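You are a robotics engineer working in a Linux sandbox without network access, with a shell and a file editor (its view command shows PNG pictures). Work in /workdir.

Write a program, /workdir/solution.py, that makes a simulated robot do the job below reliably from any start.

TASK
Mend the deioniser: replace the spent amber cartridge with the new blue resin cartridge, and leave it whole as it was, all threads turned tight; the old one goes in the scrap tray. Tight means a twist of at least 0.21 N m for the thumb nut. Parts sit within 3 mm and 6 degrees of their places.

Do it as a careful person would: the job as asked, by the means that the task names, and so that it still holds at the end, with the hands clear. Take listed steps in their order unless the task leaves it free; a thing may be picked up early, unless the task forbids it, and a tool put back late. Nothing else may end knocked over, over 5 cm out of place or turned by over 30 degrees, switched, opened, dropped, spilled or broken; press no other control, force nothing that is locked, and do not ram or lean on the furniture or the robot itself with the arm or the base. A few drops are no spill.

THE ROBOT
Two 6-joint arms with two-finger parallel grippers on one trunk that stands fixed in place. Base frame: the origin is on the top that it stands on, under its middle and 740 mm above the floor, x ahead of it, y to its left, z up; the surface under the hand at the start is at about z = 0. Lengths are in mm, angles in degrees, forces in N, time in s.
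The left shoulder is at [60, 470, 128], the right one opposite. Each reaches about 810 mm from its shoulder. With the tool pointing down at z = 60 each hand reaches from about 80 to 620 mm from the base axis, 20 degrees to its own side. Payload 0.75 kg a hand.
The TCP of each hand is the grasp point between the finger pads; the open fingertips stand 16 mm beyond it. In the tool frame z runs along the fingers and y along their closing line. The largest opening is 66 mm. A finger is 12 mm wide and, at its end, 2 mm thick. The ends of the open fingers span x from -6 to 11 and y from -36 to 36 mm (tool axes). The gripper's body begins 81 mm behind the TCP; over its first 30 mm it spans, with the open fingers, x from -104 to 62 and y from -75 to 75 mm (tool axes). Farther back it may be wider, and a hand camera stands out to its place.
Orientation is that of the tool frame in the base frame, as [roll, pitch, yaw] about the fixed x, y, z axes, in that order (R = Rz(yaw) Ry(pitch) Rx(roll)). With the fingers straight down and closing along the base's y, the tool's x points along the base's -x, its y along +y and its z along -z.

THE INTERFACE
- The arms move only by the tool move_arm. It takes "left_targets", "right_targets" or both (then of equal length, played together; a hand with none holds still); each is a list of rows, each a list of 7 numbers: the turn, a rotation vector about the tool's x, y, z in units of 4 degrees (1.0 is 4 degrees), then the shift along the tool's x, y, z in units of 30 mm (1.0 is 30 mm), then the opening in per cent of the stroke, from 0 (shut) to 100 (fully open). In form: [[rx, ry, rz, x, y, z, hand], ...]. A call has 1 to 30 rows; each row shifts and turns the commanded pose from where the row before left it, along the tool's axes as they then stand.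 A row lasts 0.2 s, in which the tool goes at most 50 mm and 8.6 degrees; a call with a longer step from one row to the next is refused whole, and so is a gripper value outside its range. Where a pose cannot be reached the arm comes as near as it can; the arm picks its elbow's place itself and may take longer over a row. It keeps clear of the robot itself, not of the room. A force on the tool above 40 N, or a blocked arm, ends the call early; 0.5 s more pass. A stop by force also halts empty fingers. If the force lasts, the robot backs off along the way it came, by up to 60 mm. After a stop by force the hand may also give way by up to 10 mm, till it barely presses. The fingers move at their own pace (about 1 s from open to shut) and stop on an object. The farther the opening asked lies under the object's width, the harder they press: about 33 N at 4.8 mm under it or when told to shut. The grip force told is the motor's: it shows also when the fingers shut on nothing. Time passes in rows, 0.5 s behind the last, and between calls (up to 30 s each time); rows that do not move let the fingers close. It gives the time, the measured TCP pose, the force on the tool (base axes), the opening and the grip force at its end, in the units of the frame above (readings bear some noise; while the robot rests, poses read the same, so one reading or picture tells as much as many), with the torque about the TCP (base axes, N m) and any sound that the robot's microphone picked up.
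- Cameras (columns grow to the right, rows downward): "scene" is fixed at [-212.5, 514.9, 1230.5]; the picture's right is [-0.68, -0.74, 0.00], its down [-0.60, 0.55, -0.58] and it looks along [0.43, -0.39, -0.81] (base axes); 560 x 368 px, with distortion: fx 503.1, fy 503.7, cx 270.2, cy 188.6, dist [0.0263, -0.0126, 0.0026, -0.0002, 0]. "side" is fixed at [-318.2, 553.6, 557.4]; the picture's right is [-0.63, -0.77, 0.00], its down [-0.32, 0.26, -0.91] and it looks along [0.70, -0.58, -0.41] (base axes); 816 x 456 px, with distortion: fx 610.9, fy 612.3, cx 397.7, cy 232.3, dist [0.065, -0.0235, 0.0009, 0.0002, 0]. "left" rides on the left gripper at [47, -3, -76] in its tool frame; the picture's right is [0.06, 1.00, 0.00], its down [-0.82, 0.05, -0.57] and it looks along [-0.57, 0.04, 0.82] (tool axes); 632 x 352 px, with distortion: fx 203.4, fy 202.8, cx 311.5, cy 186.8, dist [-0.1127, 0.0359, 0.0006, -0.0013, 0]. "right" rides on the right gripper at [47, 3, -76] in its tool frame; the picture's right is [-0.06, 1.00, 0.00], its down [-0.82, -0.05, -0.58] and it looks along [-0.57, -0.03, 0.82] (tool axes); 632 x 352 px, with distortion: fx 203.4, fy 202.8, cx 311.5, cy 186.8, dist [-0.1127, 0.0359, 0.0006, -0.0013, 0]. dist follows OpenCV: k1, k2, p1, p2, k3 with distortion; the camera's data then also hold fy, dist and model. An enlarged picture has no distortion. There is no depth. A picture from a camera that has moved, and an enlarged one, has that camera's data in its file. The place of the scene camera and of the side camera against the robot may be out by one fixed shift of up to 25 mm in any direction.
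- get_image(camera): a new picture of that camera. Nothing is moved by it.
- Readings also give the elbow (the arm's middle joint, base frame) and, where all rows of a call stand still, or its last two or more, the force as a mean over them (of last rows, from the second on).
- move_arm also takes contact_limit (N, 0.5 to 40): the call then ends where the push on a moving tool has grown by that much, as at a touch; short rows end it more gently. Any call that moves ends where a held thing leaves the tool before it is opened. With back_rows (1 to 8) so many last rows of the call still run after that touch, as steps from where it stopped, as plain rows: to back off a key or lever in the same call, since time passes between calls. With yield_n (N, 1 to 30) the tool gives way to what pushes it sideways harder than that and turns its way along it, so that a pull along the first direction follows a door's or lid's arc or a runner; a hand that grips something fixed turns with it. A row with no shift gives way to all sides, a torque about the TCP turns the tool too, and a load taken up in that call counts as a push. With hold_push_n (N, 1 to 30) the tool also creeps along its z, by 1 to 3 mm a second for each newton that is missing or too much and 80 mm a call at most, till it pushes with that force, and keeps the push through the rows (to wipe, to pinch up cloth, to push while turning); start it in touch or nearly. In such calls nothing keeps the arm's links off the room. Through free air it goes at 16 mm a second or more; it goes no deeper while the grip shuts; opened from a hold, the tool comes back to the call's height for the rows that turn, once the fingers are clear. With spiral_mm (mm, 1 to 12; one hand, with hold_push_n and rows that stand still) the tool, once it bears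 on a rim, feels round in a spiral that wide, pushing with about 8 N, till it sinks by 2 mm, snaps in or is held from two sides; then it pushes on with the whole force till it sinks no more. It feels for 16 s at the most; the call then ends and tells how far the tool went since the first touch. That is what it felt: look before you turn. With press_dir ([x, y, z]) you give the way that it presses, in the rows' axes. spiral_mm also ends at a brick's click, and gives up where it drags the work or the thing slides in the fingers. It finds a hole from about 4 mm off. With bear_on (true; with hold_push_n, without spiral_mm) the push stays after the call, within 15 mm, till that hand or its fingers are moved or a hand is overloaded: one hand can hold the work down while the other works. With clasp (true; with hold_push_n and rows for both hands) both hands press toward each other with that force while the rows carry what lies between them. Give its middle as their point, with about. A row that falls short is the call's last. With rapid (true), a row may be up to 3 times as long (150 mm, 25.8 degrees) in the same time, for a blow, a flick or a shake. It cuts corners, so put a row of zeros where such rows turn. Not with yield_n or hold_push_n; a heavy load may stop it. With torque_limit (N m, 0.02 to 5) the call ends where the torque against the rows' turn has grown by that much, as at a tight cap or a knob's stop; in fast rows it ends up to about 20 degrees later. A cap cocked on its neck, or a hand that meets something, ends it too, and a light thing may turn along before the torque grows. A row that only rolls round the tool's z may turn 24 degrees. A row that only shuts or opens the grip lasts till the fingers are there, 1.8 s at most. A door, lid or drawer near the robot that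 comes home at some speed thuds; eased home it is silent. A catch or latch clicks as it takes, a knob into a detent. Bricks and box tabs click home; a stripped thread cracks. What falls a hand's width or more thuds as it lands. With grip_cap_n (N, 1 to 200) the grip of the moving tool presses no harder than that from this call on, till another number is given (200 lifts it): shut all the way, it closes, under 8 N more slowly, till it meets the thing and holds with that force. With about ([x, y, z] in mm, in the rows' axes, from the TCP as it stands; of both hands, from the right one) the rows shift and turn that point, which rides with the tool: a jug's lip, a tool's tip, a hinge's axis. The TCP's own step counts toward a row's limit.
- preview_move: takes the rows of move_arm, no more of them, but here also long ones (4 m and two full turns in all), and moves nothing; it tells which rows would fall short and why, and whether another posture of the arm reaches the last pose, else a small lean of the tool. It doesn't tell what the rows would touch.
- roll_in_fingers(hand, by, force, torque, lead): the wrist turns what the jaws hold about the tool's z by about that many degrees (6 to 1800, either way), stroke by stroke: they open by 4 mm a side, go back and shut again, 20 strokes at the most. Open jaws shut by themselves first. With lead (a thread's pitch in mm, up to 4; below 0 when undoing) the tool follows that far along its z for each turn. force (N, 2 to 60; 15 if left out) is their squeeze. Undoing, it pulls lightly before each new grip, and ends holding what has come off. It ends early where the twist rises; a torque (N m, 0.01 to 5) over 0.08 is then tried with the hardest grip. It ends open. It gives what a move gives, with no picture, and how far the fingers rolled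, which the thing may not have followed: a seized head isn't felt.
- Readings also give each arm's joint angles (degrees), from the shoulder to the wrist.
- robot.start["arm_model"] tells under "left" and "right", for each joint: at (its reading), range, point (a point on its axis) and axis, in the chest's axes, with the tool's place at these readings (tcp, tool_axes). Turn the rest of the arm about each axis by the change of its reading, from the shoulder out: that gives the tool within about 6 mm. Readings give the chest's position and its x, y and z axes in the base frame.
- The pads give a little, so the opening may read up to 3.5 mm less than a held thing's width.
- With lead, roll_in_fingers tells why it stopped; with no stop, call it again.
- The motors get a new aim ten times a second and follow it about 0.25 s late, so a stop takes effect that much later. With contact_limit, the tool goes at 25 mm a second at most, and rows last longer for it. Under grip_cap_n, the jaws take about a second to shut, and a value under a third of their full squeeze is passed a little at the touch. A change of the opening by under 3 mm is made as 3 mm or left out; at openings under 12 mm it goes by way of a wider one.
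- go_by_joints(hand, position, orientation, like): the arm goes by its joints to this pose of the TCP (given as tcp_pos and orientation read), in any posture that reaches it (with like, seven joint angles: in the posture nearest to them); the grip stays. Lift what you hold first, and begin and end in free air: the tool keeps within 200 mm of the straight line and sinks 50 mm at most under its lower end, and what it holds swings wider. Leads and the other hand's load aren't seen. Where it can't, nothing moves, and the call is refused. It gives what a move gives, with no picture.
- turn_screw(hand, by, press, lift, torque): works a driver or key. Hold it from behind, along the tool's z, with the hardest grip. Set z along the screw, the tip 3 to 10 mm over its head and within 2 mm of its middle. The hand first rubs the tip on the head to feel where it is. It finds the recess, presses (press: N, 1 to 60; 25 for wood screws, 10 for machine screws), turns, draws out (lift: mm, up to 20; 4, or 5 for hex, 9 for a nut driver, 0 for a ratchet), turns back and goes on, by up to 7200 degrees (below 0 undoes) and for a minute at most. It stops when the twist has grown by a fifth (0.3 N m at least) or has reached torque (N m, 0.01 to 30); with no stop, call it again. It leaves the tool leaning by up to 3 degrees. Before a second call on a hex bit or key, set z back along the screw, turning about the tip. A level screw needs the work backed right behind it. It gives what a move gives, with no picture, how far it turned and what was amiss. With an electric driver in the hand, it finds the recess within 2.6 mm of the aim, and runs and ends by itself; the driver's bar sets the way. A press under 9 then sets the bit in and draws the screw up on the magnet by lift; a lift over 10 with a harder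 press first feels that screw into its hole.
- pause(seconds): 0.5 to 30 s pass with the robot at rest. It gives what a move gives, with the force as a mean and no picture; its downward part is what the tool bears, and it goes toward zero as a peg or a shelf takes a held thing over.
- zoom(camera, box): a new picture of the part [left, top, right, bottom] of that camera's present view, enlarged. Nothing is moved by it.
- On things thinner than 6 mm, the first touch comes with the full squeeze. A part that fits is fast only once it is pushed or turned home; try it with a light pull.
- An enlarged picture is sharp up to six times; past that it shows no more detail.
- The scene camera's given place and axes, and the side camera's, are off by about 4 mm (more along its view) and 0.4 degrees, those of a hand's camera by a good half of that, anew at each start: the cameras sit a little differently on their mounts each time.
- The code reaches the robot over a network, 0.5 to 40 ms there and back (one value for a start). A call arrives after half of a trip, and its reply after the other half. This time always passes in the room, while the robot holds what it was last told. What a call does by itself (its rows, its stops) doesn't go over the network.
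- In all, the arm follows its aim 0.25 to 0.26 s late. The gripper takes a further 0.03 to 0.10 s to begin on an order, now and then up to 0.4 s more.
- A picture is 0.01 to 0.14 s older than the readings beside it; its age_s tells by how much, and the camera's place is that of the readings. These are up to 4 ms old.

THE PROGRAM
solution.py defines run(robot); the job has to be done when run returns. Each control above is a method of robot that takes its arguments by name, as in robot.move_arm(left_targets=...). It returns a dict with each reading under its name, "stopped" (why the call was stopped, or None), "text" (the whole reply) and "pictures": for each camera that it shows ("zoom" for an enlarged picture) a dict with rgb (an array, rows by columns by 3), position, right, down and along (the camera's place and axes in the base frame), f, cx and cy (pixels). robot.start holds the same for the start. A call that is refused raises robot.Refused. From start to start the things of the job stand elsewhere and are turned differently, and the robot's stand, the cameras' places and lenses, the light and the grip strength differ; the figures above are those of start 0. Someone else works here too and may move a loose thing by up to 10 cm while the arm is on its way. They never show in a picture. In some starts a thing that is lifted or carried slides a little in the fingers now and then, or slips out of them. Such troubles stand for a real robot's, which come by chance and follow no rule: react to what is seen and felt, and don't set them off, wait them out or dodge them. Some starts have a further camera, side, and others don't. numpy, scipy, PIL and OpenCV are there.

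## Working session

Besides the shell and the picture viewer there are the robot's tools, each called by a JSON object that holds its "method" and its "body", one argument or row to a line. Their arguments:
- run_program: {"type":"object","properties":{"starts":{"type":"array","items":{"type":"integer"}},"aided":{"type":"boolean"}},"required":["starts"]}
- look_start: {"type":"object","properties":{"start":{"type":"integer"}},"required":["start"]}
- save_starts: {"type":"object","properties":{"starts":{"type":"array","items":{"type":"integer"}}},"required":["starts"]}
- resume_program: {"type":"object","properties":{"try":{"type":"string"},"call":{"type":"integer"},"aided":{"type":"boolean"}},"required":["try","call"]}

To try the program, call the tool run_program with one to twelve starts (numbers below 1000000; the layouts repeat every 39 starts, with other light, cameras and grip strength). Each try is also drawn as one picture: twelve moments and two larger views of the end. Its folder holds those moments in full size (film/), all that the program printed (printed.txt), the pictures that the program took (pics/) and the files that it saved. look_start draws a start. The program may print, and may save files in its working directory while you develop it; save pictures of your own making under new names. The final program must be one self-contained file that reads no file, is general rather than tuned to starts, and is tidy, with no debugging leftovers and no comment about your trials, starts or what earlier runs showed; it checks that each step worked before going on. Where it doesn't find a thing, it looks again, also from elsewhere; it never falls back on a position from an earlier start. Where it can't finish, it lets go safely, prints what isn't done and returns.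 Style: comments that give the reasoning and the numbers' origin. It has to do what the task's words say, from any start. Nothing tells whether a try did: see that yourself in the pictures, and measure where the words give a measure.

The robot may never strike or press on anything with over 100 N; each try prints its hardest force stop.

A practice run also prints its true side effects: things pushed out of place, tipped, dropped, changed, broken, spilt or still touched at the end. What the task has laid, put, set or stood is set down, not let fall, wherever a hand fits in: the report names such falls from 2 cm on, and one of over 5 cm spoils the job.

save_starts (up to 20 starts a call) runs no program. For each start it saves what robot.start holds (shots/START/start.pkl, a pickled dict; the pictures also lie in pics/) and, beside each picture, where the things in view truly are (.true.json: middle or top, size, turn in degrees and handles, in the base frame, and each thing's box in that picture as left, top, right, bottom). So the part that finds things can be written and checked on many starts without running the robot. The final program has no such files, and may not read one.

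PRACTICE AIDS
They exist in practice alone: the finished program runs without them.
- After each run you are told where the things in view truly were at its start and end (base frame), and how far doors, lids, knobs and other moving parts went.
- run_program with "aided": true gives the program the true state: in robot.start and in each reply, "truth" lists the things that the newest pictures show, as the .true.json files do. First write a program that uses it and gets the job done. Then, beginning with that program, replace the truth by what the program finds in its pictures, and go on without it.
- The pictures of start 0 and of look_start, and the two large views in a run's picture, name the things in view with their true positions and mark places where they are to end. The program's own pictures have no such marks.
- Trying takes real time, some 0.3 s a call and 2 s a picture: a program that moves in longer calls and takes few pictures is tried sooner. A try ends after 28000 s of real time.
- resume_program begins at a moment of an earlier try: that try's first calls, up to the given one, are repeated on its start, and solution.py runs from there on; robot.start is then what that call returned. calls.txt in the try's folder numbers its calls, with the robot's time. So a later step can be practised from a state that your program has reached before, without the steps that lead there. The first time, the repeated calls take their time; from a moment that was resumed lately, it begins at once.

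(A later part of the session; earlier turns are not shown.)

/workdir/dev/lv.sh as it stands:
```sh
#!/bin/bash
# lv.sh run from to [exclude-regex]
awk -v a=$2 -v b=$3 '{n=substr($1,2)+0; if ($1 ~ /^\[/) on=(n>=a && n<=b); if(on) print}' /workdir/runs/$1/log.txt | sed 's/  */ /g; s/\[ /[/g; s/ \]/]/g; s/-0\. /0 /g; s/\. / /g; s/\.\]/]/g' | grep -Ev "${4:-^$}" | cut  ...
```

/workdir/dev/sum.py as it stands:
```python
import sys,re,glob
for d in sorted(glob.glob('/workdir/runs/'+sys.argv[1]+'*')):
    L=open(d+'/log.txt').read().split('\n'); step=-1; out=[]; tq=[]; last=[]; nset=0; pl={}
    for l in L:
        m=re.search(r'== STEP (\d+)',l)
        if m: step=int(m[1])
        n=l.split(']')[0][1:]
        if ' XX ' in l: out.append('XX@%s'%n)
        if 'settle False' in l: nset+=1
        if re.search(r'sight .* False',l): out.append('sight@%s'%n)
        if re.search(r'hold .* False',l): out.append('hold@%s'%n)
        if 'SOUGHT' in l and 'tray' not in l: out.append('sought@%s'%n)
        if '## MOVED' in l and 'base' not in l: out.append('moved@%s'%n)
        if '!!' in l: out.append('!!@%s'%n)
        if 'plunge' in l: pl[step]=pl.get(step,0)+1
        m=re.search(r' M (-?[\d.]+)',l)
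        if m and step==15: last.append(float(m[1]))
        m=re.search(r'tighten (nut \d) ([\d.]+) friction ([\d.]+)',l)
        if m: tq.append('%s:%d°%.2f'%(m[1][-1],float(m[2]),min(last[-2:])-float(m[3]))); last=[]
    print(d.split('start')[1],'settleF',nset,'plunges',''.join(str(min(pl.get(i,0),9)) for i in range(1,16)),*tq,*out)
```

{"method": "run_program", "body": {
  "starts": [40,44,47,48,49,50,51,52,53,54,55,56],
  "aided": true
}}

```text
start 40: the program ran to its end; ended at 944 s after 739 calls; force stops 0; side effects: none; picture: runs/061_start40/film.png
truly, at the start (base frame, mm): deioniser base middle [280.0, 141.0, 67.0], turned -47.0 degrees; carbon cartridge middle [240.0, 183.0, 64.0], turned -47.0 degrees; blue resin cartridge middle [217.0, 317.0, 42.0], turned 41.0 degrees; fine filter cartridge middle [320.0, 99.0, 64.0], turned -47.0 degrees; deioniser head middle [280.0, 141.0, 105.0], turned -47.0 degrees; pressure sleeve middle [212.0, 214.0, 118.0], turned -47.0 degrees; pressure sleeve middle [349.0, 69.0, 118.0], turned -47.0 degrees; thumb nut middle [212.0, 214.0, 131.0], turned -47.0 degrees; thumb nut middle [349.0, 69.0, 131.0], turned -47.0 degrees; spent amber cartridge middle [280.0, 141.0, 64.0], turned -47.0 degrees; spent tray top [215.0, -99.0, 4.0], turned -101.0 degrees; sonde body middle [340.0, -480.0, 38.0], turned -90.0 degrees; battery middle [248.0, -355.0, 30.0], turned -90.0 degrees; sealing ring middle [215.0, -480.0, 16.0], turned -90.0 degrees; battery middle [202.0, -355.0, 30.0], turned -90.0 degrees; seal rest middle [215.0, -480.0, 7.0], turned -90.0 degrees
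truly, at the end (base frame, mm): deioniser base middle [280.0, 141.0, 67.0], turned -47.0 degrees; carbon cartridge middle [241.0, 183.0, 64.0], turned -47.0 degrees; blue resin cartridge middle [280.0, 141.0, 64.0], turned 9.0 degrees; fine filter cartridge middle [320.0, 99.0, 64.0], turned -47.0 degrees; deioniser head middle [281.0, 142.0, 105.0], turned -47.0 degrees; pressure sleeve middle [212.0, 214.0, 118.0], turned -47.0 degrees; pressure sleeve middle [349.0, 69.0, 118.0], turned -46.0 degrees; thumb nut middle [212.0, 214.0, 131.0], turned -27.0 degrees; thumb nut middle [349.0, 69.0, 131.0], turned 170.0 degrees; spent amber cartridge middle [180.0, -83.0, 46.0], turned -71.0 degrees; spent tray top [215.0, -99.0, 4.0], turned -101.0 degrees; sonde body middle [340.0, -480.0, 38.0], turned -90.0 degrees; scrap tray middle [215.0, -99.0, 12.0], turned -101.0 degrees; leaflet middle [550.0, 187.0, 133.0], turned -85.0 degrees; battery middle [248.0, -355.0, 30.0], turned -90.0 degrees; sealing ring middle [215.0, -480.0, 16.0], turned -90.0 degrees
1@20 2@111 3@206 4@226 5@248 6@274 7@307 8@333 9@369 10@371 11@409 12@445 13@487 14@585 15@681 16@737 17@739 real 859 s cpu 52

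start 44: the program ran to its end; ended at 563 s after 440 calls; force stops 0; side effects: none; picture: runs/061_start44/film.png
truly, at the start (base frame, mm): deioniser base middle [193.0, 173.0, 67.0], turned -30.0 degrees; carbon cartridge middle [143.0, 202.0, 64.0], turned -30.0 degrees; blue resin cartridge middle [414.0, 352.0, 42.0], turned 103.0 degrees; fine filter cartridge middle [243.0, 143.0, 64.0], turned -30.0 degrees; deioniser head middle [193.0, 173.0, 105.0], turned -30.0 degrees; pressure sleeve middle [107.0, 223.0, 118.0], turned -30.0 degrees; pressure sleeve middle [279.0, 122.0, 118.0], turned -30.0 degrees; thumb nut middle [107.0, 223.0, 131.0], turned -30.0 degrees; thumb nut middle [279.0, 122.0, 131.0], turned -30.0 degrees; spent amber cartridge middle [193.0, 173.0, 64.0], turned -30.0 degrees; spent tray top [402.0, -50.0, 4.0], turned -73.0 degrees; sealing ring middle [265.0, -430.0, 16.0], turned -90.0 degrees; sonde body middle [390.0, -430.0, 38.0], turned -90.0 degrees; seal rest middle [265.0, -430.0, 7.0], turned -90.0 degrees; battery middle [298.0, -305.0, 30.0], turned -90.0 degrees; leaflet middle [608.0, 307.0, 133.0], turned -84.0 degrees
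truly, at the end (base frame, mm): deioniser base middle [193.0, 173.0, 67.0], turned -30.0 degrees; carbon cartridge middle [143.0, 202.0, 64.0], turned -30.0 degrees; cartridge seal middle [143.0, 202.0, 95.0], turned -30.0 degrees; blue resin cartridge middle [193.0, 173.0, 64.0], turned 86.0 degrees; cartridge seal middle [193.0, 173.0, 95.0], turned -2.0 degrees; fine filter cartridge middle [243.0, 143.0, 64.0], turned -30.0 degrees; cartridge seal middle [243.0, 143.0, 95.0], turned -30.0 degrees; deioniser head middle [229.0, 219.0, 19.0], turned -30.0 degrees; pressure sleeve middle [81.0, 101.0, 5.0], turned -60.0 degrees; pressure sleeve middle [174.0, 67.0, 5.0], turned -150.0 degrees; thumb nut middle [5.0, 254.0, 8.0], turned -31.0 degrees; thumb nut middle [334.0, 328.0, 8.0], turned -154.0 degrees; spent amber cartridge middle [367.0, -50.0, 46.0], turned -26.0 degrees; spent tray top [402.0, -50.0, 4.0], turned -73.0 degrees; sealing ring middle [265.0, -430.0, 16.0], turned -90.0 degrees; sonde body middle [390.0, -430.0, 38.0], turned -90.0 degrees
1@20 2@113 3@207 4@230 5@253 6@280 7@324 8@360 9@393 10@395 Trying to put on the head: stopped in row 11 (left hand): the held thing left the tool; the commanded pose is now the measured one.
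Trying to put on the head: there is no room for the hand at the head.
Trying to put on the head: there is no room for the hand at the head.
Trying to put on the head: there is no room for the hand at the head.
Trying to put on the head: there is no room for the hand at the head.
Trying to put on the head: there is no room for the hand at the head.
FAILED put on the head
real 481 s cpu 36

start 47: the program ran to its end; ended at 1107 s after 844 calls; force stops 0; side effects: none; picture: runs/061_start47/film.png
truly, at the start (base frame, mm): deioniser base middle [232.0, 155.0, 67.0], turned -32.0 degrees; carbon cartridge middle [183.0, 186.0, 64.0], turned -32.0 degrees; blue resin cartridge middle [362.0, 356.0, 42.0], turned 90.0 degrees; fine filter cartridge middle [282.0, 124.0, 64.0], turned -32.0 degrees; deioniser head middle [232.0, 155.0, 105.0], turned -32.0 degrees; pressure sleeve middle [148.0, 208.0, 118.0], turned -32.0 degrees; pressure sleeve middle [317.0, 102.0, 118.0], turned -32.0 degrees; thumb nut middle [148.0, 208.0, 131.0], turned -32.0 degrees; thumb nut middle [317.0, 102.0, 131.0], turned -32.0 degrees; spent amber cartridge middle [232.0, 155.0, 64.0], turned -32.0 degrees; spent tray top [317.0, -106.0, 4.0], turned -84.0 degrees; sonde body middle [340.0, -480.0, 38.0], turned -90.0 degrees; sealing ring middle [215.0, -480.0, 16.0], turned -90.0 degrees; battery middle [248.0, -355.0, 30.0], turned -90.0 degrees; seal rest middle [215.0, -480.0, 7.0], turned -90.0 degrees; battery middle [202.0, -355.0, 30.0], turned -90.0 degrees
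truly, at the end (base frame, mm): deioniser base middle [233.0, 155.0, 67.0], turned -32.0 degrees; carbon cartridge middle [184.0, 186.0, 64.0], turned -32.0 degrees; blue resin cartridge middle [233.0, 155.0, 64.0], turned 43.0 degrees; fine filter cartridge middle [282.0, 125.0, 64.0], turned -32.0 degrees; deioniser head middle [233.0, 155.0, 105.0], turned -32.0 degrees; pressure sleeve middle [148.0, 208.0, 118.0], turned -153.0 degrees; pressure sleeve middle [318.0, 103.0, 117.0], turned 57.0 degrees; thumb nut middle [148.0, 208.0, 131.0], turned -135.0 degrees; thumb nut middle [318.0, 102.0, 130.0], turned 167.0 degrees; spent amber cartridge middle [282.0, -103.0, 46.0], turned -39.0 degrees; spent tray top [317.0, -106.0, 4.0], turned -84.0 degrees; sonde body middle [340.0, -480.0, 38.0], turned -90.0 degrees; sealing ring middle [215.0, -480.0, 16.0], turned -90.0 degrees; battery middle [248.0, -355.0, 30.0], turned -90.0 degrees; seal rest middle [215.0, -480.0, 7.0], turned -90.0 degrees; battery middle [202.0, -355.0, 30.0], turned -90.0 degrees
1@20 2@113 3@215 4@238 5@264 6@290 7@330 8@368 9@406 10@408 11@453 12@490 13@531 14@626 15@739 16@842 17@844 real 929 s cpu 57

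start 48: the program ran to its end; ended at 1000 s after 752 calls; force stops 0; side effects: none; picture: runs/061_start48/film.png
truly, at the start (base frame, mm): deioniser base middle [389.0, 251.0, 67.0], turned -85.0 degrees; carbon cartridge middle [384.0, 309.0, 64.0], turned -85.0 degrees; blue resin cartridge middle [196.0, 263.0, 42.0], turned 147.0 degrees; fine filter cartridge middle [393.0, 193.0, 64.0], turned -85.0 degrees; deioniser head middle [389.0, 251.0, 105.0], turned -85.0 degrees; pressure sleeve middle [380.0, 350.0, 118.0], turned -85.0 degrees; pressure sleeve middle [397.0, 151.0, 118.0], turned -85.0 degrees; thumb nut middle [380.0, 350.0, 131.0], turned -85.0 degrees; thumb nut middle [397.0, 151.0, 131.0], turned -85.0 degrees; spent amber cartridge middle [389.0, 251.0, 64.0], turned -85.0 degrees; spent tray top [301.0, 34.0, 4.0], turned 99.0 degrees; sealing ring middle [265.0, -480.0, 16.0], turned -90.0 degrees; battery middle [298.0, -355.0, 30.0], turned -90.0 degrees; sonde body middle [390.0, -480.0, 38.0], turned -90.0 degrees; battery middle [252.0, -355.0, 30.0], turned -90.0 degrees; seal rest middle [265.0, -480.0, 7.0], turned -90.0 degrees
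truly, at the end (base frame, mm): deioniser base middle [389.0, 251.0, 67.0], turned -86.0 degrees; carbon cartridge middle [384.0, 309.0, 64.0], turned -86.0 degrees; blue resin cartridge middle [389.0, 251.0, 64.0], turned 166.0 degrees; fine filter cartridge middle [393.0, 194.0, 64.0], turned -86.0 degrees; deioniser head middle [389.0, 251.0, 105.0], turned -86.0 degrees; pressure sleeve middle [382.0, 350.0, 118.0], turned -117.0 degrees; pressure sleeve middle [397.0, 152.0, 117.0], turned -86.0 degrees; thumb nut middle [381.0, 351.0, 131.0], turned -177.0 degrees; thumb nut middle [396.0, 152.0, 130.0], turned 72.0 degrees; spent amber cartridge middle [264.0, 39.0, 46.0], turned -111.0 degrees; spent tray top [301.0, 34.0, 4.0], turned 99.0 degrees; leaflet middle [618.0, 185.0, 133.0], turned -86.0 degrees; sealing ring middle [265.0, -480.0, 16.0], turned -90.0 degrees; scrap tray middle [301.0, 34.0, 12.0], turned 99.0 degrees; battery middle [298.0, -355.0, 30.0], turned -90.0 degrees; sonde body middle [390.0, -480.0, 38.0], turned -90.0 degrees
1@20 2@117 3@215 4@238 5@259 6@287 7@321 8@349 9@381 10@383 11@414 12@451 13@486 14@588 15@688 16@750 17@752 real 867 s cpu 52

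start 49: the program ran to its end; ended at 1165 s after 844 calls; force stops 0; side effects: none; picture: runs/061_start49/film.png
truly, at the start (base frame, mm): deioniser base middle [297.0, 137.0, 67.0], turned -131.0 degrees; carbon cartridge middle [335.0, 180.0, 64.0], turned -131.0 degrees; blue resin cartridge middle [409.0, 414.0, 42.0], turned 128.0 degrees; fine filter cartridge middle [259.0, 93.0, 64.0], turned -131.0 degrees; deioniser head middle [297.0, 137.0, 105.0], turned -131.0 degrees; pressure sleeve middle [363.0, 212.0, 118.0], turned -131.0 degrees; pressure sleeve middle [231.0, 62.0, 118.0], turned -131.0 degrees; thumb nut middle [363.0, 212.0, 131.0], turned -131.0 degrees; thumb nut middle [231.0, 62.0, 131.0], turned -131.0 degrees; spent amber cartridge middle [297.0, 137.0, 64.0], turned -131.0 degrees; spent tray top [311.0, -116.0, 4.0], turned -111.0 degrees; sonde body middle [340.0, -480.0, 38.0], turned -90.0 degrees; sealing ring middle [215.0, -480.0, 16.0], turned -90.0 degrees; battery middle [248.0, -355.0, 30.0], turned -90.0 degrees; seal rest middle [215.0, -480.0, 7.0], turned -90.0 degrees; battery middle [202.0, -355.0, 30.0], turned -90.0 degrees
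truly, at the end (base frame, mm): deioniser base middle [297.0, 137.0, 67.0], turned -132.0 degrees; carbon cartridge middle [335.0, 180.0, 64.0], turned -131.0 degrees; blue resin cartridge middle [297.0, 137.0, 64.0], turned 41.0 degrees; fine filter cartridge middle [258.0, 93.0, 64.0], turned -131.0 degrees; deioniser head middle [297.0, 136.0, 105.0], turned -131.0 degrees; pressure sleeve middle [362.0, 211.0, 118.0], turned -173.0 degrees; pressure sleeve middle [231.0, 62.0, 118.0], turned -131.0 degrees; thumb nut middle [363.0, 212.0, 131.0], turned 125.0 degrees; thumb nut middle [230.0, 62.0, 130.0], turned 35.0 degrees; spent amber cartridge middle [282.0, -92.0, 46.0], turned -110.0 degrees; spent tray top [311.0, -116.0, 4.0], turned -111.0 degrees; leaflet middle [541.0, 150.0, 133.0], turned -89.0 degrees; sonde body middle [340.0, -480.0, 38.0], turned -90.0 degrees; sealing ring middle [215.0, -480.0, 16.0], turned -90.0 degrees; battery middle [248.0, -355.0, 30.0], turned -90.0 degrees; seal rest middle [215.0, -480.0, 7.0], turned -90.0 degrees
1@20 2@112 3@209 4@233 5@258 6@285 Trying to move the seal to the blue cartridge: the seal does not go onto its place.
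7@428 8@457 9@489 10@491 11@531 12@568 13@604 14@701 15@801 16@842 17@844 real 1037 s cpu 124

start 50: the program ran to its end; ended at 1383 s after 1256 calls; force stops 0; side effects: di head is still touched; picture: runs/061_start50/film.png
truly, at the start (base frame, mm): deioniser base middle [277.0, 161.0, 67.0], turned -58.0 degrees; carbon cartridge middle [246.0, 210.0, 64.0], turned -58.0 degrees; blue resin cartridge middle [448.0, 443.0, 42.0], turned -102.0 degrees; fine filter cartridge middle [308.0, 112.0, 64.0], turned -58.0 degrees; deioniser head middle [277.0, 161.0, 105.0], turned -58.0 degrees; pressure sleeve middle [223.0, 246.0, 118.0], turned -58.0 degrees; pressure sleeve middle [330.0, 76.0, 118.0], turned -58.0 degrees; thumb nut middle [223.0, 246.0, 131.0], turned -58.0 degrees; thumb nut middle [330.0, 76.0, 131.0], turned -58.0 degrees; spent amber cartridge middle [277.0, 161.0, 64.0], turned -58.0 degrees; spent tray top [226.0, -88.0, 4.0], turned -60.0 degrees; sealing ring middle [265.0, -480.0, 16.0], turned -90.0 degrees; battery middle [298.0, -355.0, 30.0], turned -90.0 degrees; battery middle [252.0, -355.0, 30.0], turned -90.0 degrees; sonde body middle [390.0, -480.0, 38.0], turned -90.0 degrees; seal rest middle [265.0, -480.0, 7.0], turned -90.0 degrees
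truly, at the end (base frame, mm): deioniser base middle [277.0, 161.0, 67.0], turned -58.0 degrees; carbon cartridge middle [246.0, 210.0, 64.0], turned -58.0 degrees; cartridge seal middle [246.0, 210.0, 95.0], turned -58.0 degrees; blue resin cartridge middle [276.0, 161.0, 64.0], turned -145.0 degrees; cartridge seal middle [276.0, 162.0, 95.0], turned -46.0 degrees; fine filter cartridge middle [308.0, 112.0, 64.0], turned -58.0 degrees; cartridge seal middle [308.0, 112.0, 95.0], turned -58.0 degrees; deioniser head middle [285.0, 152.0, 154.0], turned -58.0 degrees; pressure sleeve middle [86.0, 159.0, 5.0], turned -90.0 degrees; pressure sleeve middle [419.0, 152.0, 5.0], turned 45.0 degrees; thumb nut middle [159.0, 157.0, 8.0], turned -33.0 degrees; thumb nut middle [183.0, 75.0, 8.0], turned 87.0 degrees; spent amber cartridge middle [252.0, -60.0, 46.0], turned -74.0 degrees; spent tray top [226.0, -89.0, 4.0], turned -60.0 degrees; scrap tray middle [226.0, -89.0, 12.0], turned -60.0 degrees; sealing ring middle [265.0, -480.0, 16.0], turned -90.0 degrees
1@20 2@117 3@214 4@236 5@257 6@283 7@326 8@354 9@387 10@389 Trying to put on the head: the head does not go onto its place.
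Trying to put on the head: the head does not go onto its place.
Trying to put on the head: the head does not go onto its place.
Trying to put on the head: the head does not go onto its place.
Trying to put on the head: the head does not go onto its place.
Trying to put on the head: the head does not go onto its place.
FAILED put on the head
real 1086 s cpu 86

start 51: the program ran to its end; ended at 986 s after 754 calls; force stops 0; side effects: none; picture: runs/061_start51/film.png
truly, at the start (base frame, mm): deioniser base middle [228.0, 239.0, 67.0], turned -91.0 degrees; carbon cartridge middle [229.0, 297.0, 64.0], turned -91.0 degrees; blue resin cartridge middle [420.0, 160.0, 42.0], turned 27.0 degrees; fine filter cartridge middle [227.0, 181.0, 64.0], turned -91.0 degrees; deioniser head middle [228.0, 239.0, 105.0], turned -91.0 degrees; pressure sleeve middle [230.0, 338.0, 118.0], turned -91.0 degrees; pressure sleeve middle [227.0, 139.0, 118.0], turned -91.0 degrees; thumb nut middle [230.0, 339.0, 131.0], turned -91.0 degrees; thumb nut middle [227.0, 139.0, 131.0], turned -91.0 degrees; spent amber cartridge middle [228.0, 239.0, 64.0], turned -91.0 degrees; spent tray top [321.0, 19.0, 4.0], turned -94.0 degrees; sonde body middle [340.0, -480.0, 38.0], turned -90.0 degrees; battery middle [248.0, -355.0, 30.0], turned -90.0 degrees; sealing ring middle [215.0, -480.0, 16.0], turned -90.0 degrees; battery middle [202.0, -355.0, 30.0], turned -90.0 degrees; seal rest middle [215.0, -480.0, 7.0], turned -90.0 degrees
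truly, at the end (base frame, mm): deioniser base middle [228.0, 238.0, 67.0], turned -91.0 degrees; carbon cartridge middle [229.0, 296.0, 64.0], turned -91.0 degrees; blue resin cartridge middle [228.0, 239.0, 64.0], turned 11.0 degrees; fine filter cartridge middle [228.0, 181.0, 64.0], turned -91.0 degrees; deioniser head middle [228.0, 238.0, 105.0], turned -91.0 degrees; pressure sleeve middle [229.0, 338.0, 118.0], turned 89.0 degrees; pressure sleeve middle [228.0, 138.0, 118.0], turned -88.0 degrees; thumb nut middle [230.0, 338.0, 131.0], turned 44.0 degrees; thumb nut middle [227.0, 138.0, 131.0], turned 120.0 degrees; spent amber cartridge middle [285.0, 31.0, 46.0], turned -94.0 degrees; spent tray top [321.0, 19.0, 4.0], turned -94.0 degrees; sonde body middle [340.0, -480.0, 38.0], turned -90.0 degrees; battery middle [248.0, -355.0, 30.0], turned -90.0 degrees; sealing ring middle [215.0, -480.0, 16.0], turned -90.0 degrees; battery middle [202.0, -355.0, 30.0], turned -90.0 degrees; seal rest middle [215.0, -480.0, 7.0], turned -90.0 degrees
1@21 2@118 3@217 4@245 5@268 6@295 7@339 8@369 9@406 10@408 11@444 12@481 13@518 14@616 15@710 16@752 17@754 real 853 s cpu 49

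start 52: the program ran to its end; ended at 1057 s after 818 calls; force stops 0; side effects: none; picture: runs/061_start52/film.png
truly, at the start (base frame, mm): deioniser base middle [222.0, 188.0, 67.0], turned -102.0 degrees; carbon cartridge middle [234.0, 244.0, 64.0], turned -102.0 degrees; blue resin cartridge middle [338.0, 291.0, 42.0], turned 80.0 degrees; fine filter cartridge middle [210.0, 131.0, 64.0], turned -102.0 degrees; deioniser head middle [222.0, 188.0, 105.0], turned -102.0 degrees; pressure sleeve middle [244.0, 285.0, 118.0], turned -102.0 degrees; pressure sleeve middle [201.0, 90.0, 118.0], turned -102.0 degrees; thumb nut middle [244.0, 285.0, 131.0], turned -102.0 degrees; thumb nut middle [201.0, 90.0, 131.0], turned -102.0 degrees; spent amber cartridge middle [222.0, 188.0, 64.0], turned -102.0 degrees; spent tray top [418.0, 55.0, 4.0], turned -82.0 degrees; sealing ring middle [265.0, -480.0, 16.0], turned -90.0 degrees; battery middle [298.0, -355.0, 30.0], turned -90.0 degrees; sonde body middle [390.0, -480.0, 38.0], turned -90.0 degrees; battery middle [252.0, -355.0, 30.0], turned -90.0 degrees; seal rest middle [265.0, -480.0, 7.0], turned -90.0 degrees
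truly, at the end (base frame, mm): deioniser base middle [221.0, 188.0, 67.0], turned -103.0 degrees; carbon cartridge middle [234.0, 244.0, 64.0], turned -102.0 degrees; blue resin cartridge middle [222.0, 188.0, 64.0], turned 19.0 degrees; fine filter cartridge middle [209.0, 131.0, 64.0], turned -102.0 degrees; deioniser head middle [221.0, 188.0, 105.0], turned -102.0 degrees; pressure sleeve middle [243.0, 285.0, 118.0], turned 114.0 degrees; pressure sleeve middle [199.0, 91.0, 118.0], turned -89.0 degrees; thumb nut middle [243.0, 285.0, 131.0], turned -85.0 degrees; thumb nut middle [199.0, 90.0, 131.0], turned 169.0 degrees; spent amber cartridge middle [379.0, 60.0, 46.0], turned -97.0 degrees; spent tray top [418.0, 55.0, 4.0], turned -82.0 degrees; sealing ring middle [265.0, -480.0, 16.0], turned -90.0 degrees; battery middle [298.0, -355.0, 30.0], turned -90.0 degrees; sonde body middle [390.0, -480.0, 38.0], turned -90.0 degrees; battery middle [252.0, -355.0, 30.0], turned -90.0 degrees; seal rest middle [265.0, -480.0, 7.0], turned -90.0 degrees
1@20 2@113 3@215 4@238 5@263 6@286 7@325 8@360 9@392 10@394 11@436 12@505 13@545 14@638 15@731 16@816 17@818 real 915 s cpu 59

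start 53: the program ran to its end; ended at 1042 s after 786 calls; force stops 0; side effects: none; picture: runs/061_start53/film.png
truly, at the start (base frame, mm): deioniser base middle [323.0, 138.0, 67.0], turned -71.0 degrees; carbon cartridge middle [304.0, 193.0, 64.0], turned -71.0 degrees; blue resin cartridge middle [338.0, 331.0, 42.0], turned -47.0 degrees; fine filter cartridge middle [342.0, 83.0, 64.0], turned -71.0 degrees; deioniser head middle [323.0, 138.0, 105.0], turned -71.0 degrees; pressure sleeve middle [291.0, 232.0, 118.0], turned -71.0 degrees; pressure sleeve middle [355.0, 43.0, 118.0], turned -71.0 degrees; thumb nut middle [291.0, 232.0, 131.0], turned -71.0 degrees; thumb nut middle [355.0, 43.0, 131.0], turned -71.0 degrees; spent amber cartridge middle [323.0, 138.0, 64.0], turned -71.0 degrees; spent tray top [343.0, -81.0, 4.0], turned -97.0 degrees; scrap tray middle [343.0, -81.0, 12.0], turned -97.0 degrees; turbidity probe middle [265.0, -285.0, 37.0], turned -90.0 degrees; acidity probe middle [310.0, -285.0, 37.0], turned -90.0 degrees; oxygen probe middle [220.0, -285.0, 37.0], turned -90.0 degrees; conductivity probe middle [355.0, -285.0, 37.0], turned -90.0 degrees
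truly, at the end (base frame, mm): deioniser base middle [323.0, 138.0, 67.0], turned -71.0 degrees; carbon cartridge middle [305.0, 192.0, 64.0], turned -71.0 degrees; blue resin cartridge middle [323.0, 137.0, 64.0], turned -73.0 degrees; fine filter cartridge middle [342.0, 83.0, 64.0], turned -72.0 degrees; deioniser head middle [324.0, 137.0, 105.0], turned -71.0 degrees; pressure sleeve middle [292.0, 232.0, 118.0], turned 18.0 degrees; pressure sleeve middle [356.0, 44.0, 118.0], turned -78.0 degrees; thumb nut middle [291.0, 232.0, 131.0], turned 66.0 degrees; thumb nut middle [355.0, 43.0, 131.0], turned 6.0 degrees; spent amber cartridge middle [313.0, -75.0, 46.0], turned -82.0 degrees; spent tray top [343.0, -82.0, 4.0], turned -97.0 degrees; battery middle [248.0, -355.0, 30.0], turned -90.0 degrees; battery middle [202.0, -355.0, 30.0], turned -90.0 degrees; turbidity probe middle [265.0, -285.0, 37.0], turned -90.0 degrees; acidity probe middle [310.0, -285.0, 37.0], turned -90.0 degrees; sonde body middle [340.0, -480.0, 38.0], turned -90.0 degrees
1@21 2@115 3@216 4@236 5@256 6@282 7@327 8@357 9@391 10@393 11@437 12@473 13@534 14@638 15@743 16@784 17@786 real 920 s cpu 52

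start 54: the program ran to its end; ended at 974 s after 743 calls; force stops 0; side effects: none; picture: runs/061_start54/film.png
truly, at the start (base frame, mm): deioniser base middle [205.0, 219.0, 67.0], turned -67.0 degrees; carbon cartridge middle [182.0, 273.0, 64.0], turned -67.0 degrees; blue resin cartridge middle [414.0, 342.0, 42.0], turned -2.0 degrees; fine filter cartridge middle [228.0, 166.0, 64.0], turned -67.0 degrees; deioniser head middle [205.0, 219.0, 105.0], turned -67.0 degrees; pressure sleeve middle [165.0, 311.0, 118.0], turned -67.0 degrees; pressure sleeve middle [245.0, 127.0, 118.0], turned -67.0 degrees; thumb nut middle [165.0, 311.0, 131.0], turned -67.0 degrees; thumb nut middle [245.0, 128.0, 131.0], turned -67.0 degrees; spent amber cartridge middle [205.0, 219.0, 64.0], turned -67.0 degrees; spent tray top [305.0, -48.0, 4.0], turned -109.0 degrees; sonde body middle [340.0, -430.0, 38.0], turned -90.0 degrees; sealing ring middle [215.0, -430.0, 16.0], turned -90.0 degrees; seal rest middle [215.0, -430.0, 7.0], turned -90.0 degrees; battery middle [248.0, -305.0, 30.0], turned -90.0 degrees; battery middle [202.0, -305.0, 30.0], turned -90.0 degrees
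truly, at the end (base frame, mm): deioniser base middle [205.0, 219.0, 67.0], turned -67.0 degrees; carbon cartridge middle [182.0, 272.0, 64.0], turned -66.0 degrees; blue resin cartridge middle [205.0, 220.0, 64.0], turned 8.0 degrees; fine filter cartridge middle [228.0, 166.0, 64.0], turned -66.0 degrees; deioniser head middle [205.0, 219.0, 105.0], turned -66.0 degrees; pressure sleeve middle [166.0, 311.0, 118.0], turned -172.0 degrees; pressure sleeve middle [245.0, 128.0, 117.0], turned 9.0 degrees; thumb nut middle [165.0, 311.0, 131.0], turned -69.0 degrees; thumb nut middle [245.0, 127.0, 130.0], turned 88.0 degrees; spent amber cartridge middle [274.0, -28.0, 46.0], turned -79.0 degrees; spent tray top [305.0, -48.0, 4.0], turned -109.0 degrees; sonde body middle [340.0, -430.0, 38.0], turned -90.0 degrees; sealing ring middle [215.0, -430.0, 16.0], turned -90.0 degrees; seal rest middle [215.0, -430.0, 7.0], turned -90.0 degrees; battery middle [248.0, -305.0, 30.0], turned -90.0 degrees; battery middle [202.0, -305.0, 30.0], turned -90.0 degrees
1@20 2@116 3@209 4@231 5@255 6@280 7@319 8@353 9@386 10@388 11@428 12@464 13@502 14@594 15@692 16@741 17@743 real 865 s cpu 51

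start 55: the program ran to its end; ended at 1014 s after 815 calls; force stops 0; side effects: none; picture: runs/061_start55/film.png
truly, at the start (base frame, mm): deioniser base middle [333.0, 127.0, 67.0], turned -54.0 degrees; carbon cartridge middle [300.0, 174.0, 64.0], turned -54.0 degrees; blue resin cartridge middle [340.0, 324.0, 42.0], turned -133.0 degrees; fine filter cartridge middle [367.0, 79.0, 64.0], turned -54.0 degrees; deioniser head middle [333.0, 127.0, 105.0], turned -54.0 degrees; pressure sleeve middle [275.0, 208.0, 118.0], turned -54.0 degrees; pressure sleeve middle [392.0, 45.0, 118.0], turned -54.0 degrees; thumb nut middle [275.0, 208.0, 131.0], turned -54.0 degrees; thumb nut middle [392.0, 45.0, 131.0], turned -54.0 degrees; spent amber cartridge middle [333.0, 127.0, 64.0], turned -54.0 degrees; spent tray top [408.0, -86.0, 4.0], turned -89.0 degrees; sealing ring middle [265.0, -480.0, 16.0], turned -90.0 degrees; battery middle [298.0, -355.0, 30.0], turned -90.0 degrees; sonde body middle [390.0, -480.0, 38.0], turned -90.0 degrees; battery middle [252.0, -355.0, 30.0], turned -90.0 degrees; seal rest middle [265.0, -480.0, 7.0], turned -90.0 degrees
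truly, at the end (base frame, mm): deioniser base middle [333.0, 127.0, 67.0], turned -54.0 degrees; carbon cartridge middle [300.0, 174.0, 64.0], turned -54.0 degrees; blue resin cartridge middle [334.0, 127.0, 64.0], turned -142.0 degrees; fine filter cartridge middle [367.0, 79.0, 64.0], turned -55.0 degrees; deioniser head middle [334.0, 126.0, 105.0], turned -54.0 degrees; pressure sleeve middle [276.0, 208.0, 118.0], turned -24.0 degrees; pressure sleeve middle [392.0, 46.0, 118.0], turned -115.0 degrees; thumb nut middle [275.0, 208.0, 131.0], turned -157.0 degrees; thumb nut middle [392.0, 45.0, 130.0], turned 82.0 degrees; spent amber cartridge middle [373.0, -79.0, 46.0], turned -59.0 degrees; spent tray top [409.0, -86.0, 4.0], turned -89.0 degrees; leaflet middle [569.0, 199.0, 133.0], turned -91.0 degrees; sealing ring middle [265.0, -480.0, 16.0], turned -90.0 degrees; scrap tray middle [409.0, -86.0, 12.0], turned -89.0 degrees; battery middle [298.0, -355.0, 30.0], turned -90.0 degrees; sonde body middle [390.0, -480.0, 38.0], turned -90.0 degrees
1@20 2@113 3@224 4@245 5@265 6@289 7@330 8@363 9@405 10@407 11@447 12@480 13@549 14@641 15@765 16@813 17@815 real 866 s cpu 50

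start 56: the program ran to its end; ended at 993 s after 760 calls; force stops 0; side effects: none; picture: runs/061_start56/film.png
truly, at the start (base frame, mm): deioniser base middle [358.0, 193.0, 67.0], turned -91.0 degrees; carbon cartridge middle [359.0, 251.0, 64.0], turned -91.0 degrees; blue resin cartridge middle [214.0, 174.0, 42.0], turned 93.0 degrees; fine filter cartridge middle [357.0, 135.0, 64.0], turned -91.0 degrees; deioniser head middle [358.0, 193.0, 105.0], turned -91.0 degrees; pressure sleeve middle [360.0, 293.0, 118.0], turned -91.0 degrees; pressure sleeve middle [356.0, 93.0, 118.0], turned -91.0 degrees; thumb nut middle [360.0, 293.0, 131.0], turned -91.0 degrees; thumb nut middle [356.0, 93.0, 131.0], turned -91.0 degrees; spent amber cartridge middle [358.0, 193.0, 64.0], turned -91.0 degrees; spent tray top [352.0, -45.0, 4.0], turned 116.0 degrees; sonde body middle [340.0, -480.0, 38.0], turned -90.0 degrees; sealing ring middle [215.0, -480.0, 16.0], turned -90.0 degrees; battery middle [248.0, -355.0, 30.0], turned -90.0 degrees; seal rest middle [215.0, -480.0, 7.0], turned -90.0 degrees; battery middle [202.0, -355.0, 30.0], turned -90.0 degrees
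truly, at the end (base frame, mm): deioniser base middle [357.0, 193.0, 67.0], turned -92.0 degrees; carbon cartridge middle [359.0, 251.0, 64.0], turned -92.0 degrees; blue resin cartridge middle [357.0, 193.0, 64.0], turned 105.0 degrees; fine filter cartridge middle [355.0, 135.0, 64.0], turned -91.0 degrees; deioniser head middle [357.0, 193.0, 105.0], turned -92.0 degrees; pressure sleeve middle [359.0, 293.0, 118.0], turned -136.0 degrees; pressure sleeve middle [355.0, 94.0, 118.0], turned -62.0 degrees; thumb nut middle [360.0, 293.0, 131.0], turned 165.0 degrees; thumb nut middle [354.0, 93.0, 130.0], turned 84.0 degrees; spent amber cartridge middle [323.0, -48.0, 46.0], turned -110.0 degrees; spent tray top [352.0, -45.0, 4.0], turned 116.0 degrees; leaflet middle [564.0, 173.0, 133.0], turned -93.0 degrees; sonde body middle [340.0, -480.0, 38.0], turned -90.0 degrees; sealing ring middle [215.0, -480.0, 16.0], turned -90.0 degrees; battery middle [248.0, -355.0, 30.0], turned -90.0 degrees; scrap tray middle [352.0, -45.0, 12.0], turned 116.0 degrees
1@20 2@112 3@213 4@237 5@260 6@283 7@332 8@360 9@394 10@396 11@440 12@472 13@512 14@613 15@712 16@758 17@760 real 854 s cpu 52
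```

```bash
cd /workdir && python dev/sum.py 061 | cut -c1-200; dev/lv.sh 061_start50 389 450 | head -60; echo; dev/lv.sh 061_start44 395 445 | head -60
```

```text
40 settleF 1 plunges 332223230333223 2:83°0.27 1:42°0.33 2:5°0.40
44 settleF 1 plunges 332223230100000 !!@411 XX@411 sought@423 XX@423 XX@427 XX@431 XX@435 XX@439
47 settleF 6 plunges 332223230333225 2:121°0.29 1:45°0.29 2:30°0.09 1:19°0.14
48 settleF 0 plunges 332223230333223 2:133°0.29 1:16°0.27
49 settleF 1 plunges 332223230333222 2:98°0.28 1:9°0.31 sought@308 sought@317 sought@326 sought@335 sought@344 sought@353 sought@362 sought@371 sought@380 sought@389 sought@398 XX@398
50 settleF 2 plunges 332223230900000 moved@391 sought@397 XX@530 XX@663 XX@817 XX@955 XX@1103 XX@1255
51 settleF 2 plunges 332223230333222 2:104°0.28 1:9°0.28
52 settleF 1 plunges 332223230353223 2:356°0.27 1:9°0.28 sought@446
53 settleF 5 plunges 332223230335222 2:103°0.27 1:9°0.33
54 settleF 1 plunges 332223230333222 2:132°0.31 1:13°0.29
55 settleF 8 plunges 332223230335222 2:119°0.31 1:9°0.29
56 settleF 2 plunges 332224230333222 2:102°0.28 1:9°0.32
[389] sight [0 0 0 0 0 0] sc 0.90/870 L0.78 True 
[389] ex blue [0 0.1 0 0 0 0] sc 0.97/326 L0.94 
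[389] ex seal [-0.6 0.8 1.7 -0.2 -0.8 -0] sc 0.95/121 L0.91 
[389] == STEP 10 put_on head
[390] travel [343.9 324.1 63] roll -46 r 319 err [1.2 0.3 -1.3 0.2 -0.4 -0.3]
[391] ## MOVED deioniser head [343 318 8] [381 288 8] -76.0 0
[393] ex head [0 0 0 0 0 0] sc 0.00/0 L0.00 of 9 first 0.00 total None
[394] travel [288.3 354 222] roll 0 r 256 err [-1 1.5 2.8 0.5 -0.1 -0]
[395] search head [(array([389.7, 289.2]), 104), (array([380.3, 327.8]), 104)]
[396] travel [357.2 281.2 164.1] roll 46 r 352 err [1.3 0.6 -1.8 0.2 -0.4 -0.5]
[397] search head [(array([387.1, 300.2]), 104), (array([396.4, 262]), 104)]
[397] SOUGHT head [387.1 300.2 -0.4] False
[398] travel [387.6 298.2 63] roll -48 r 370 err [0.7 0.7 -0.6 0.2 0.2 0.1]
[401] ex head [0.4 -0.8 0.1 0 0 -0.2] sc 0.67/102 L0.31 
[402] settle True 0 [-0.5 0.8 1.1] [-0.1 -0.4 0.3] 
[404] plunge 16.6 of 16.9 n2 Fz 1.9 z 21.0
[406] grip 0 40 w 41.8 32.9 dev [-57.6 158.5 20.9]
[409] ex head [-0.1 -0.1 0.1 -0.1 0 -0.2] sc 0.82/96 L0.19 
[412] ex head [-0.2 0 0.5 0 -0.1 0.1] sc 0.90/106 L0.28 
[412] hold head [4.3 -0.2 20.6] [-0.1 -0.2] True
[413] travel [335.3 187.3 170.4] roll -12 r 394 err [1.4 -1.6 0.5 -0.3 0 0.5]
[415] ex head [-0.1 0 0.3 0.1 0 -0] sc 0.86/96 L0.33 
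[415] hold head [4.3 -0.3 20.3] [-0.2 -0.2] True
[415] sight [-0.2 0.2 0 0 0 0] sc 0.83/315 L0.80 True 
[423] settle True 7 [0.2 0.1 0] [-0.1 0.2 0.1] terr [6.7 8.2 -0.2]
[428] plunge 4.5 of 12.1 n5 Fz 9.3 z 154.9
[430] travel [335.3 187.3 170.1] roll -12 r 394 err [-0.9 0.5 -1.6 0.2 0 -0]
[432] ex head [0 0 -0.3 0 0 -0.1] sc 0.85/99 L0.28 
[432] hold head [4.3 -0.3 20.6] [-0.2 -0.2] True
[432] sight [0 0.2 -0.1 0 0 -0] sc 0.81/269 L0.76 True 
[434] settle True 1 [-0.5 0 0.3] [-0.3 -0.2 -0.1] terr [6.8 8 0.1]
[438] plunge 4.5 of 11.8 n4 Fz 8.2 z 154.9
[440] travel [335.2 187.4 170.4] roll -12 r 394 err [1.1 -0.7 -0.7 0.1 0.2 0]
[442] ex head [0.1 0.1 0.4 0 0 -0.1] sc 0.84/92 L0.28 
[442] hold head [4.3 -0.2 20.2] [-0.2 -0.2] True
[442] sight [-0.1 0.1 0 0 0 0] sc 0.82/299 L0.81 True 
[446] settle True 3 [-0.5 0.1 0.9] [-0.1 0.6 -0.1] terr [6.9 7.8 -0.3]
[449] plunge 3.3 of 11.3 n3 Fz 8.2 z 155.2

[395] sight [0 0 -0.1 0 0 0] sc 0.88/824 L0.82 True 
[395] ex blue [-0.1 0 0 0 0 0] sc 0.98/336 L0.96 
[395] ex seal [-0.4 0.3 1.8 -0.1 -0.9 -0] sc 0.91/121 L0.82 
[395] == STEP 10 put_on head
[396] travel [308.6 251.9 63] roll -3 r 330 err [1.1 2 -1.2 0.3 0 -0.3]
[399] ex head [-0.3 0.4 0.2 0 0 -0] sc 0.90/130 L0.88 
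[400] settle True 0 [-0.2 0.1 -0.5] [0.4 0 -0.2] 
[402] plunge 19.8 of 18.5 n2 Fz 2.0 z 19.4
[404] grip 0 40 w 41.6 33.2 dev [51.3 124.6 19.8]
[407] ex head [-0.1 0 0.1 -0.1 0 0.3] sc 0.93/106 L0.91 
[410] ex head [-0.1 -0.1 0.7 0.1 0.1 -0.1] sc 1.00/113 L0.95 
[410] hold head [1.4 0 19.2] [0.1 -1.2] True
[411] !! stopped in row 11 (left hand): the held thing left the tool; the commanded pose is now the measured one ['stopped in row 11 (left hand): the held thing left the 
[411] XX g put_on fit_over g travel follow_ follow g send <run_path>.Trouble: stopped in row 11 (left hand): the held thing left the tool; the commanded pose is now the m
[412] TRUTH deioniser [193 173 67] y-30 t0| carbon ca [143 202 64] y-30 t0| cartridge [143 202 95] y-30 t0| blue resi [193 173 64] y86 t0| cartridge [193 173 95] y-2 t0| 
[414] grip 0 None w 0.0 24.7 dev [7 68.1 165.4]
[417] travel [201.5 275.7 222] roll 0 r 240 err [0.6 -0.6 -0.7 -0.7 -0.8 -0.1]
[418] search head []
[419] travel [212.8 169.5 222] roll 129 r 337 err [0.9 -0.6 1.7 -0.3 -0.3 0.5]
[420] search head [(array([227.3, 220.2]), 150)]
[422] travel [244.1 249.1 164.1] roll -70 r 287 err [-0.1 -0.5 -2 0 0.1 -0.5]
[423] search head [(array([230.2, 220.7]), 150)]
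[423] SOUGHT head [230.2 220.7 -0.4] False
[423] XX g put_on pick lift approach <run_path>.Trouble: there is no room for the hand at the head
[424] TRUTH deioniser [193 173 67] y-30 t0| carbon ca [143 202 64] y-30 t0| cartridge [143 202 95] y-30 t0| blue resi [193 173 64] y86 t0| cartridge [193 173 95] y-2 t0| 
[427] XX g put_on pick lift approach <run_path>.Trouble: there is no room for the hand at the head
[428] TRUTH deioniser [193 173 67] y-30 t0| carbon ca [143 202 64] y-30 t0| cartridge [143 202 95] y-30 t0| blue resi [193 173 64] y86 t0| cartridge [193 173 95] y-2 t0| 
[431] XX g put_on pick lift approach <run_path>.Trouble: there is no room for the hand at the head
[432] TRUTH deioniser [193 173 67] y-30 t0| carbon ca [143 202 64] y-30 t0| cartridge [143 202 95] y-30 t0| blue resi [193 173 64] y86 t0| cartridge [193 173 95] y-2 t0| 
[435] XX g put_on pick lift approach <run_path>.Trouble: there is no room for the hand at the head
[436] TRUTH deioniser [193 173 67] y-30 t0| carbon ca [143 202 64] y-30 t0| cartridge [143 202 95] y-30 t0| blue resi [193 173 64] y86 t0| cartridge [193 173 95] y-2 t0| 
[439] XX g put_on pick lift approach <run_path>.Trouble: there is no room for the hand at the head
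[440] TRUTH deioniser [193 173 67] y-30 t0| carbon ca [143 202 64] y-30 t0| cartridge [143 202 95] y-30 t0| blue resi [193 173 64] y86 t0| cartridge [193 173 95] y-2 t0| 
```

```bash
cd /workdir && ls runs/061_start50/pics | head -30 | tr '\n' ' '; ls runs/061_start50/*.jpg | head; ls runs/061_start44/pics | tr '\n' ' '; python - <<'E'
from PIL import Image
im=Image.open('/workdir/runs/061_start44/film.png'); print(im.size)
E
```

```text
000_left.json 000_left.png 000_right.json 000_right.png 000_scene.json 000_scene.png 000_side.json 000_side.png 002_left.json 002_left.png 003_zoom.json 003_zoom.png 005_left.json 005_left.png 006_zoom.json 006_zoom.png 009_left.json 009_left.png 011_left.json 011_left.png 013_left.json 013_left.png 016_left.json 016_left.png 017_scene.json 017_scene.png 018_side.json 018_side.png 021_left.json 021_left.png runs/061_start50/f0393_exhead.jpg
000_left.json 000_left.png 000_right.json 000_right.png 000_scene.json 000_scene.png 000_side.json 000_side.png 002_left.json 002_left.png 003_zoom.json 003_zoom.png 005_left.json 005_left.png 006_zoom.json 006_zoom.png 008_left.json 008_left.png 011_left.json 011_left.png 013_left.json 013_left.png 015_left.json 015_left.png 016_scene.json 016_scene.png 017_side.json 017_side.png 020_left.json 020_left.png 023_left.json 023_left.png 027_left.json 027_left.png 028_zoom.json 028_zoom.png 126_zoom.json 126_zoom.png 130_zoom.json 130_zoom.png 139_left.json 139_left.png 140_zoom.json 140_zoom.png 231_zoom.json 231_zoom.png 233_zoom.json 233_zoom.png 244_left.json 244_left.png 245_zoom.json 245_zoom.png 253_zoom.json 253_zoom.png 255_zoom.json 255_zoom.png 257_zoom.json 257_zoom.png 268_left.json 268_left.png 269_zoom.json 269_zoom.png 279_zoom.json 279_zoom.png 281_zoom.json 281_zoom.png 283_zoom.json 283_zoom.png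 293_left.json 293_left.png 294_zoom.json 294_zoom.png 303_left.json 303_left.png 304_zoom.json 304_zoom.png 306_left.json 306_left.png 307_zoom.json 307_zoom.png 309_left.json 309_left.png 310_zoom.json 310_zoom.png 321_left.json 321_left.png 322_zoom.json 322_zoom.png 332_zoom.json 332_zoom.png 335_zoom.json 335_zoom.png 337_left.json 337_left.png 338_zoom.json 338_zoom.png 363_left.json 363_left.png 364_zoom.json 364_zoom.png 366_left.json 366_left.png 369_left.json 369_left.png 370_zoom.json 370_zoom.png 381_zoom.json 381_zoom.png 383_zoom.json 383_zoom.png 385_left.json 385_left.png 387_zoom.json 387_zoom.png 401_left.json 401_left.png 402_zoom.json 402_zoom.png 405_left.json 405_left.png 406_zoom.json 406_zoom.png 416_zoom.json 416_zoom.png 418_zoom.json 418_zoom.png 420_left.json 420_left.png 421_zoom.json 421_zoom.png 435_left.json 435_left.png 436_zoom.json 436_zoom.png 437_left.json 437_left.png 438_zoom.json 438_zoom.png 441_left.json 441_left.png 442_zoom.json 442_zoom.png 449_left.json 449_left.png 450_zoom.json 450_zoom.png 452_left.json 452_left.png 453_zoom.json 453_zoom.png 455_scene.json 455_scene.png 461_left.json 461_left.png 463_left.json 463_left.png 466_left.json 466_left.png 467_scene.json 467_scene.png 471_scene.json 471_scene.png 475_scene.json 475_scene.png 479_scene.json 479_scene.png 483_scene.json 483_scene.png (1280, 1000)
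```

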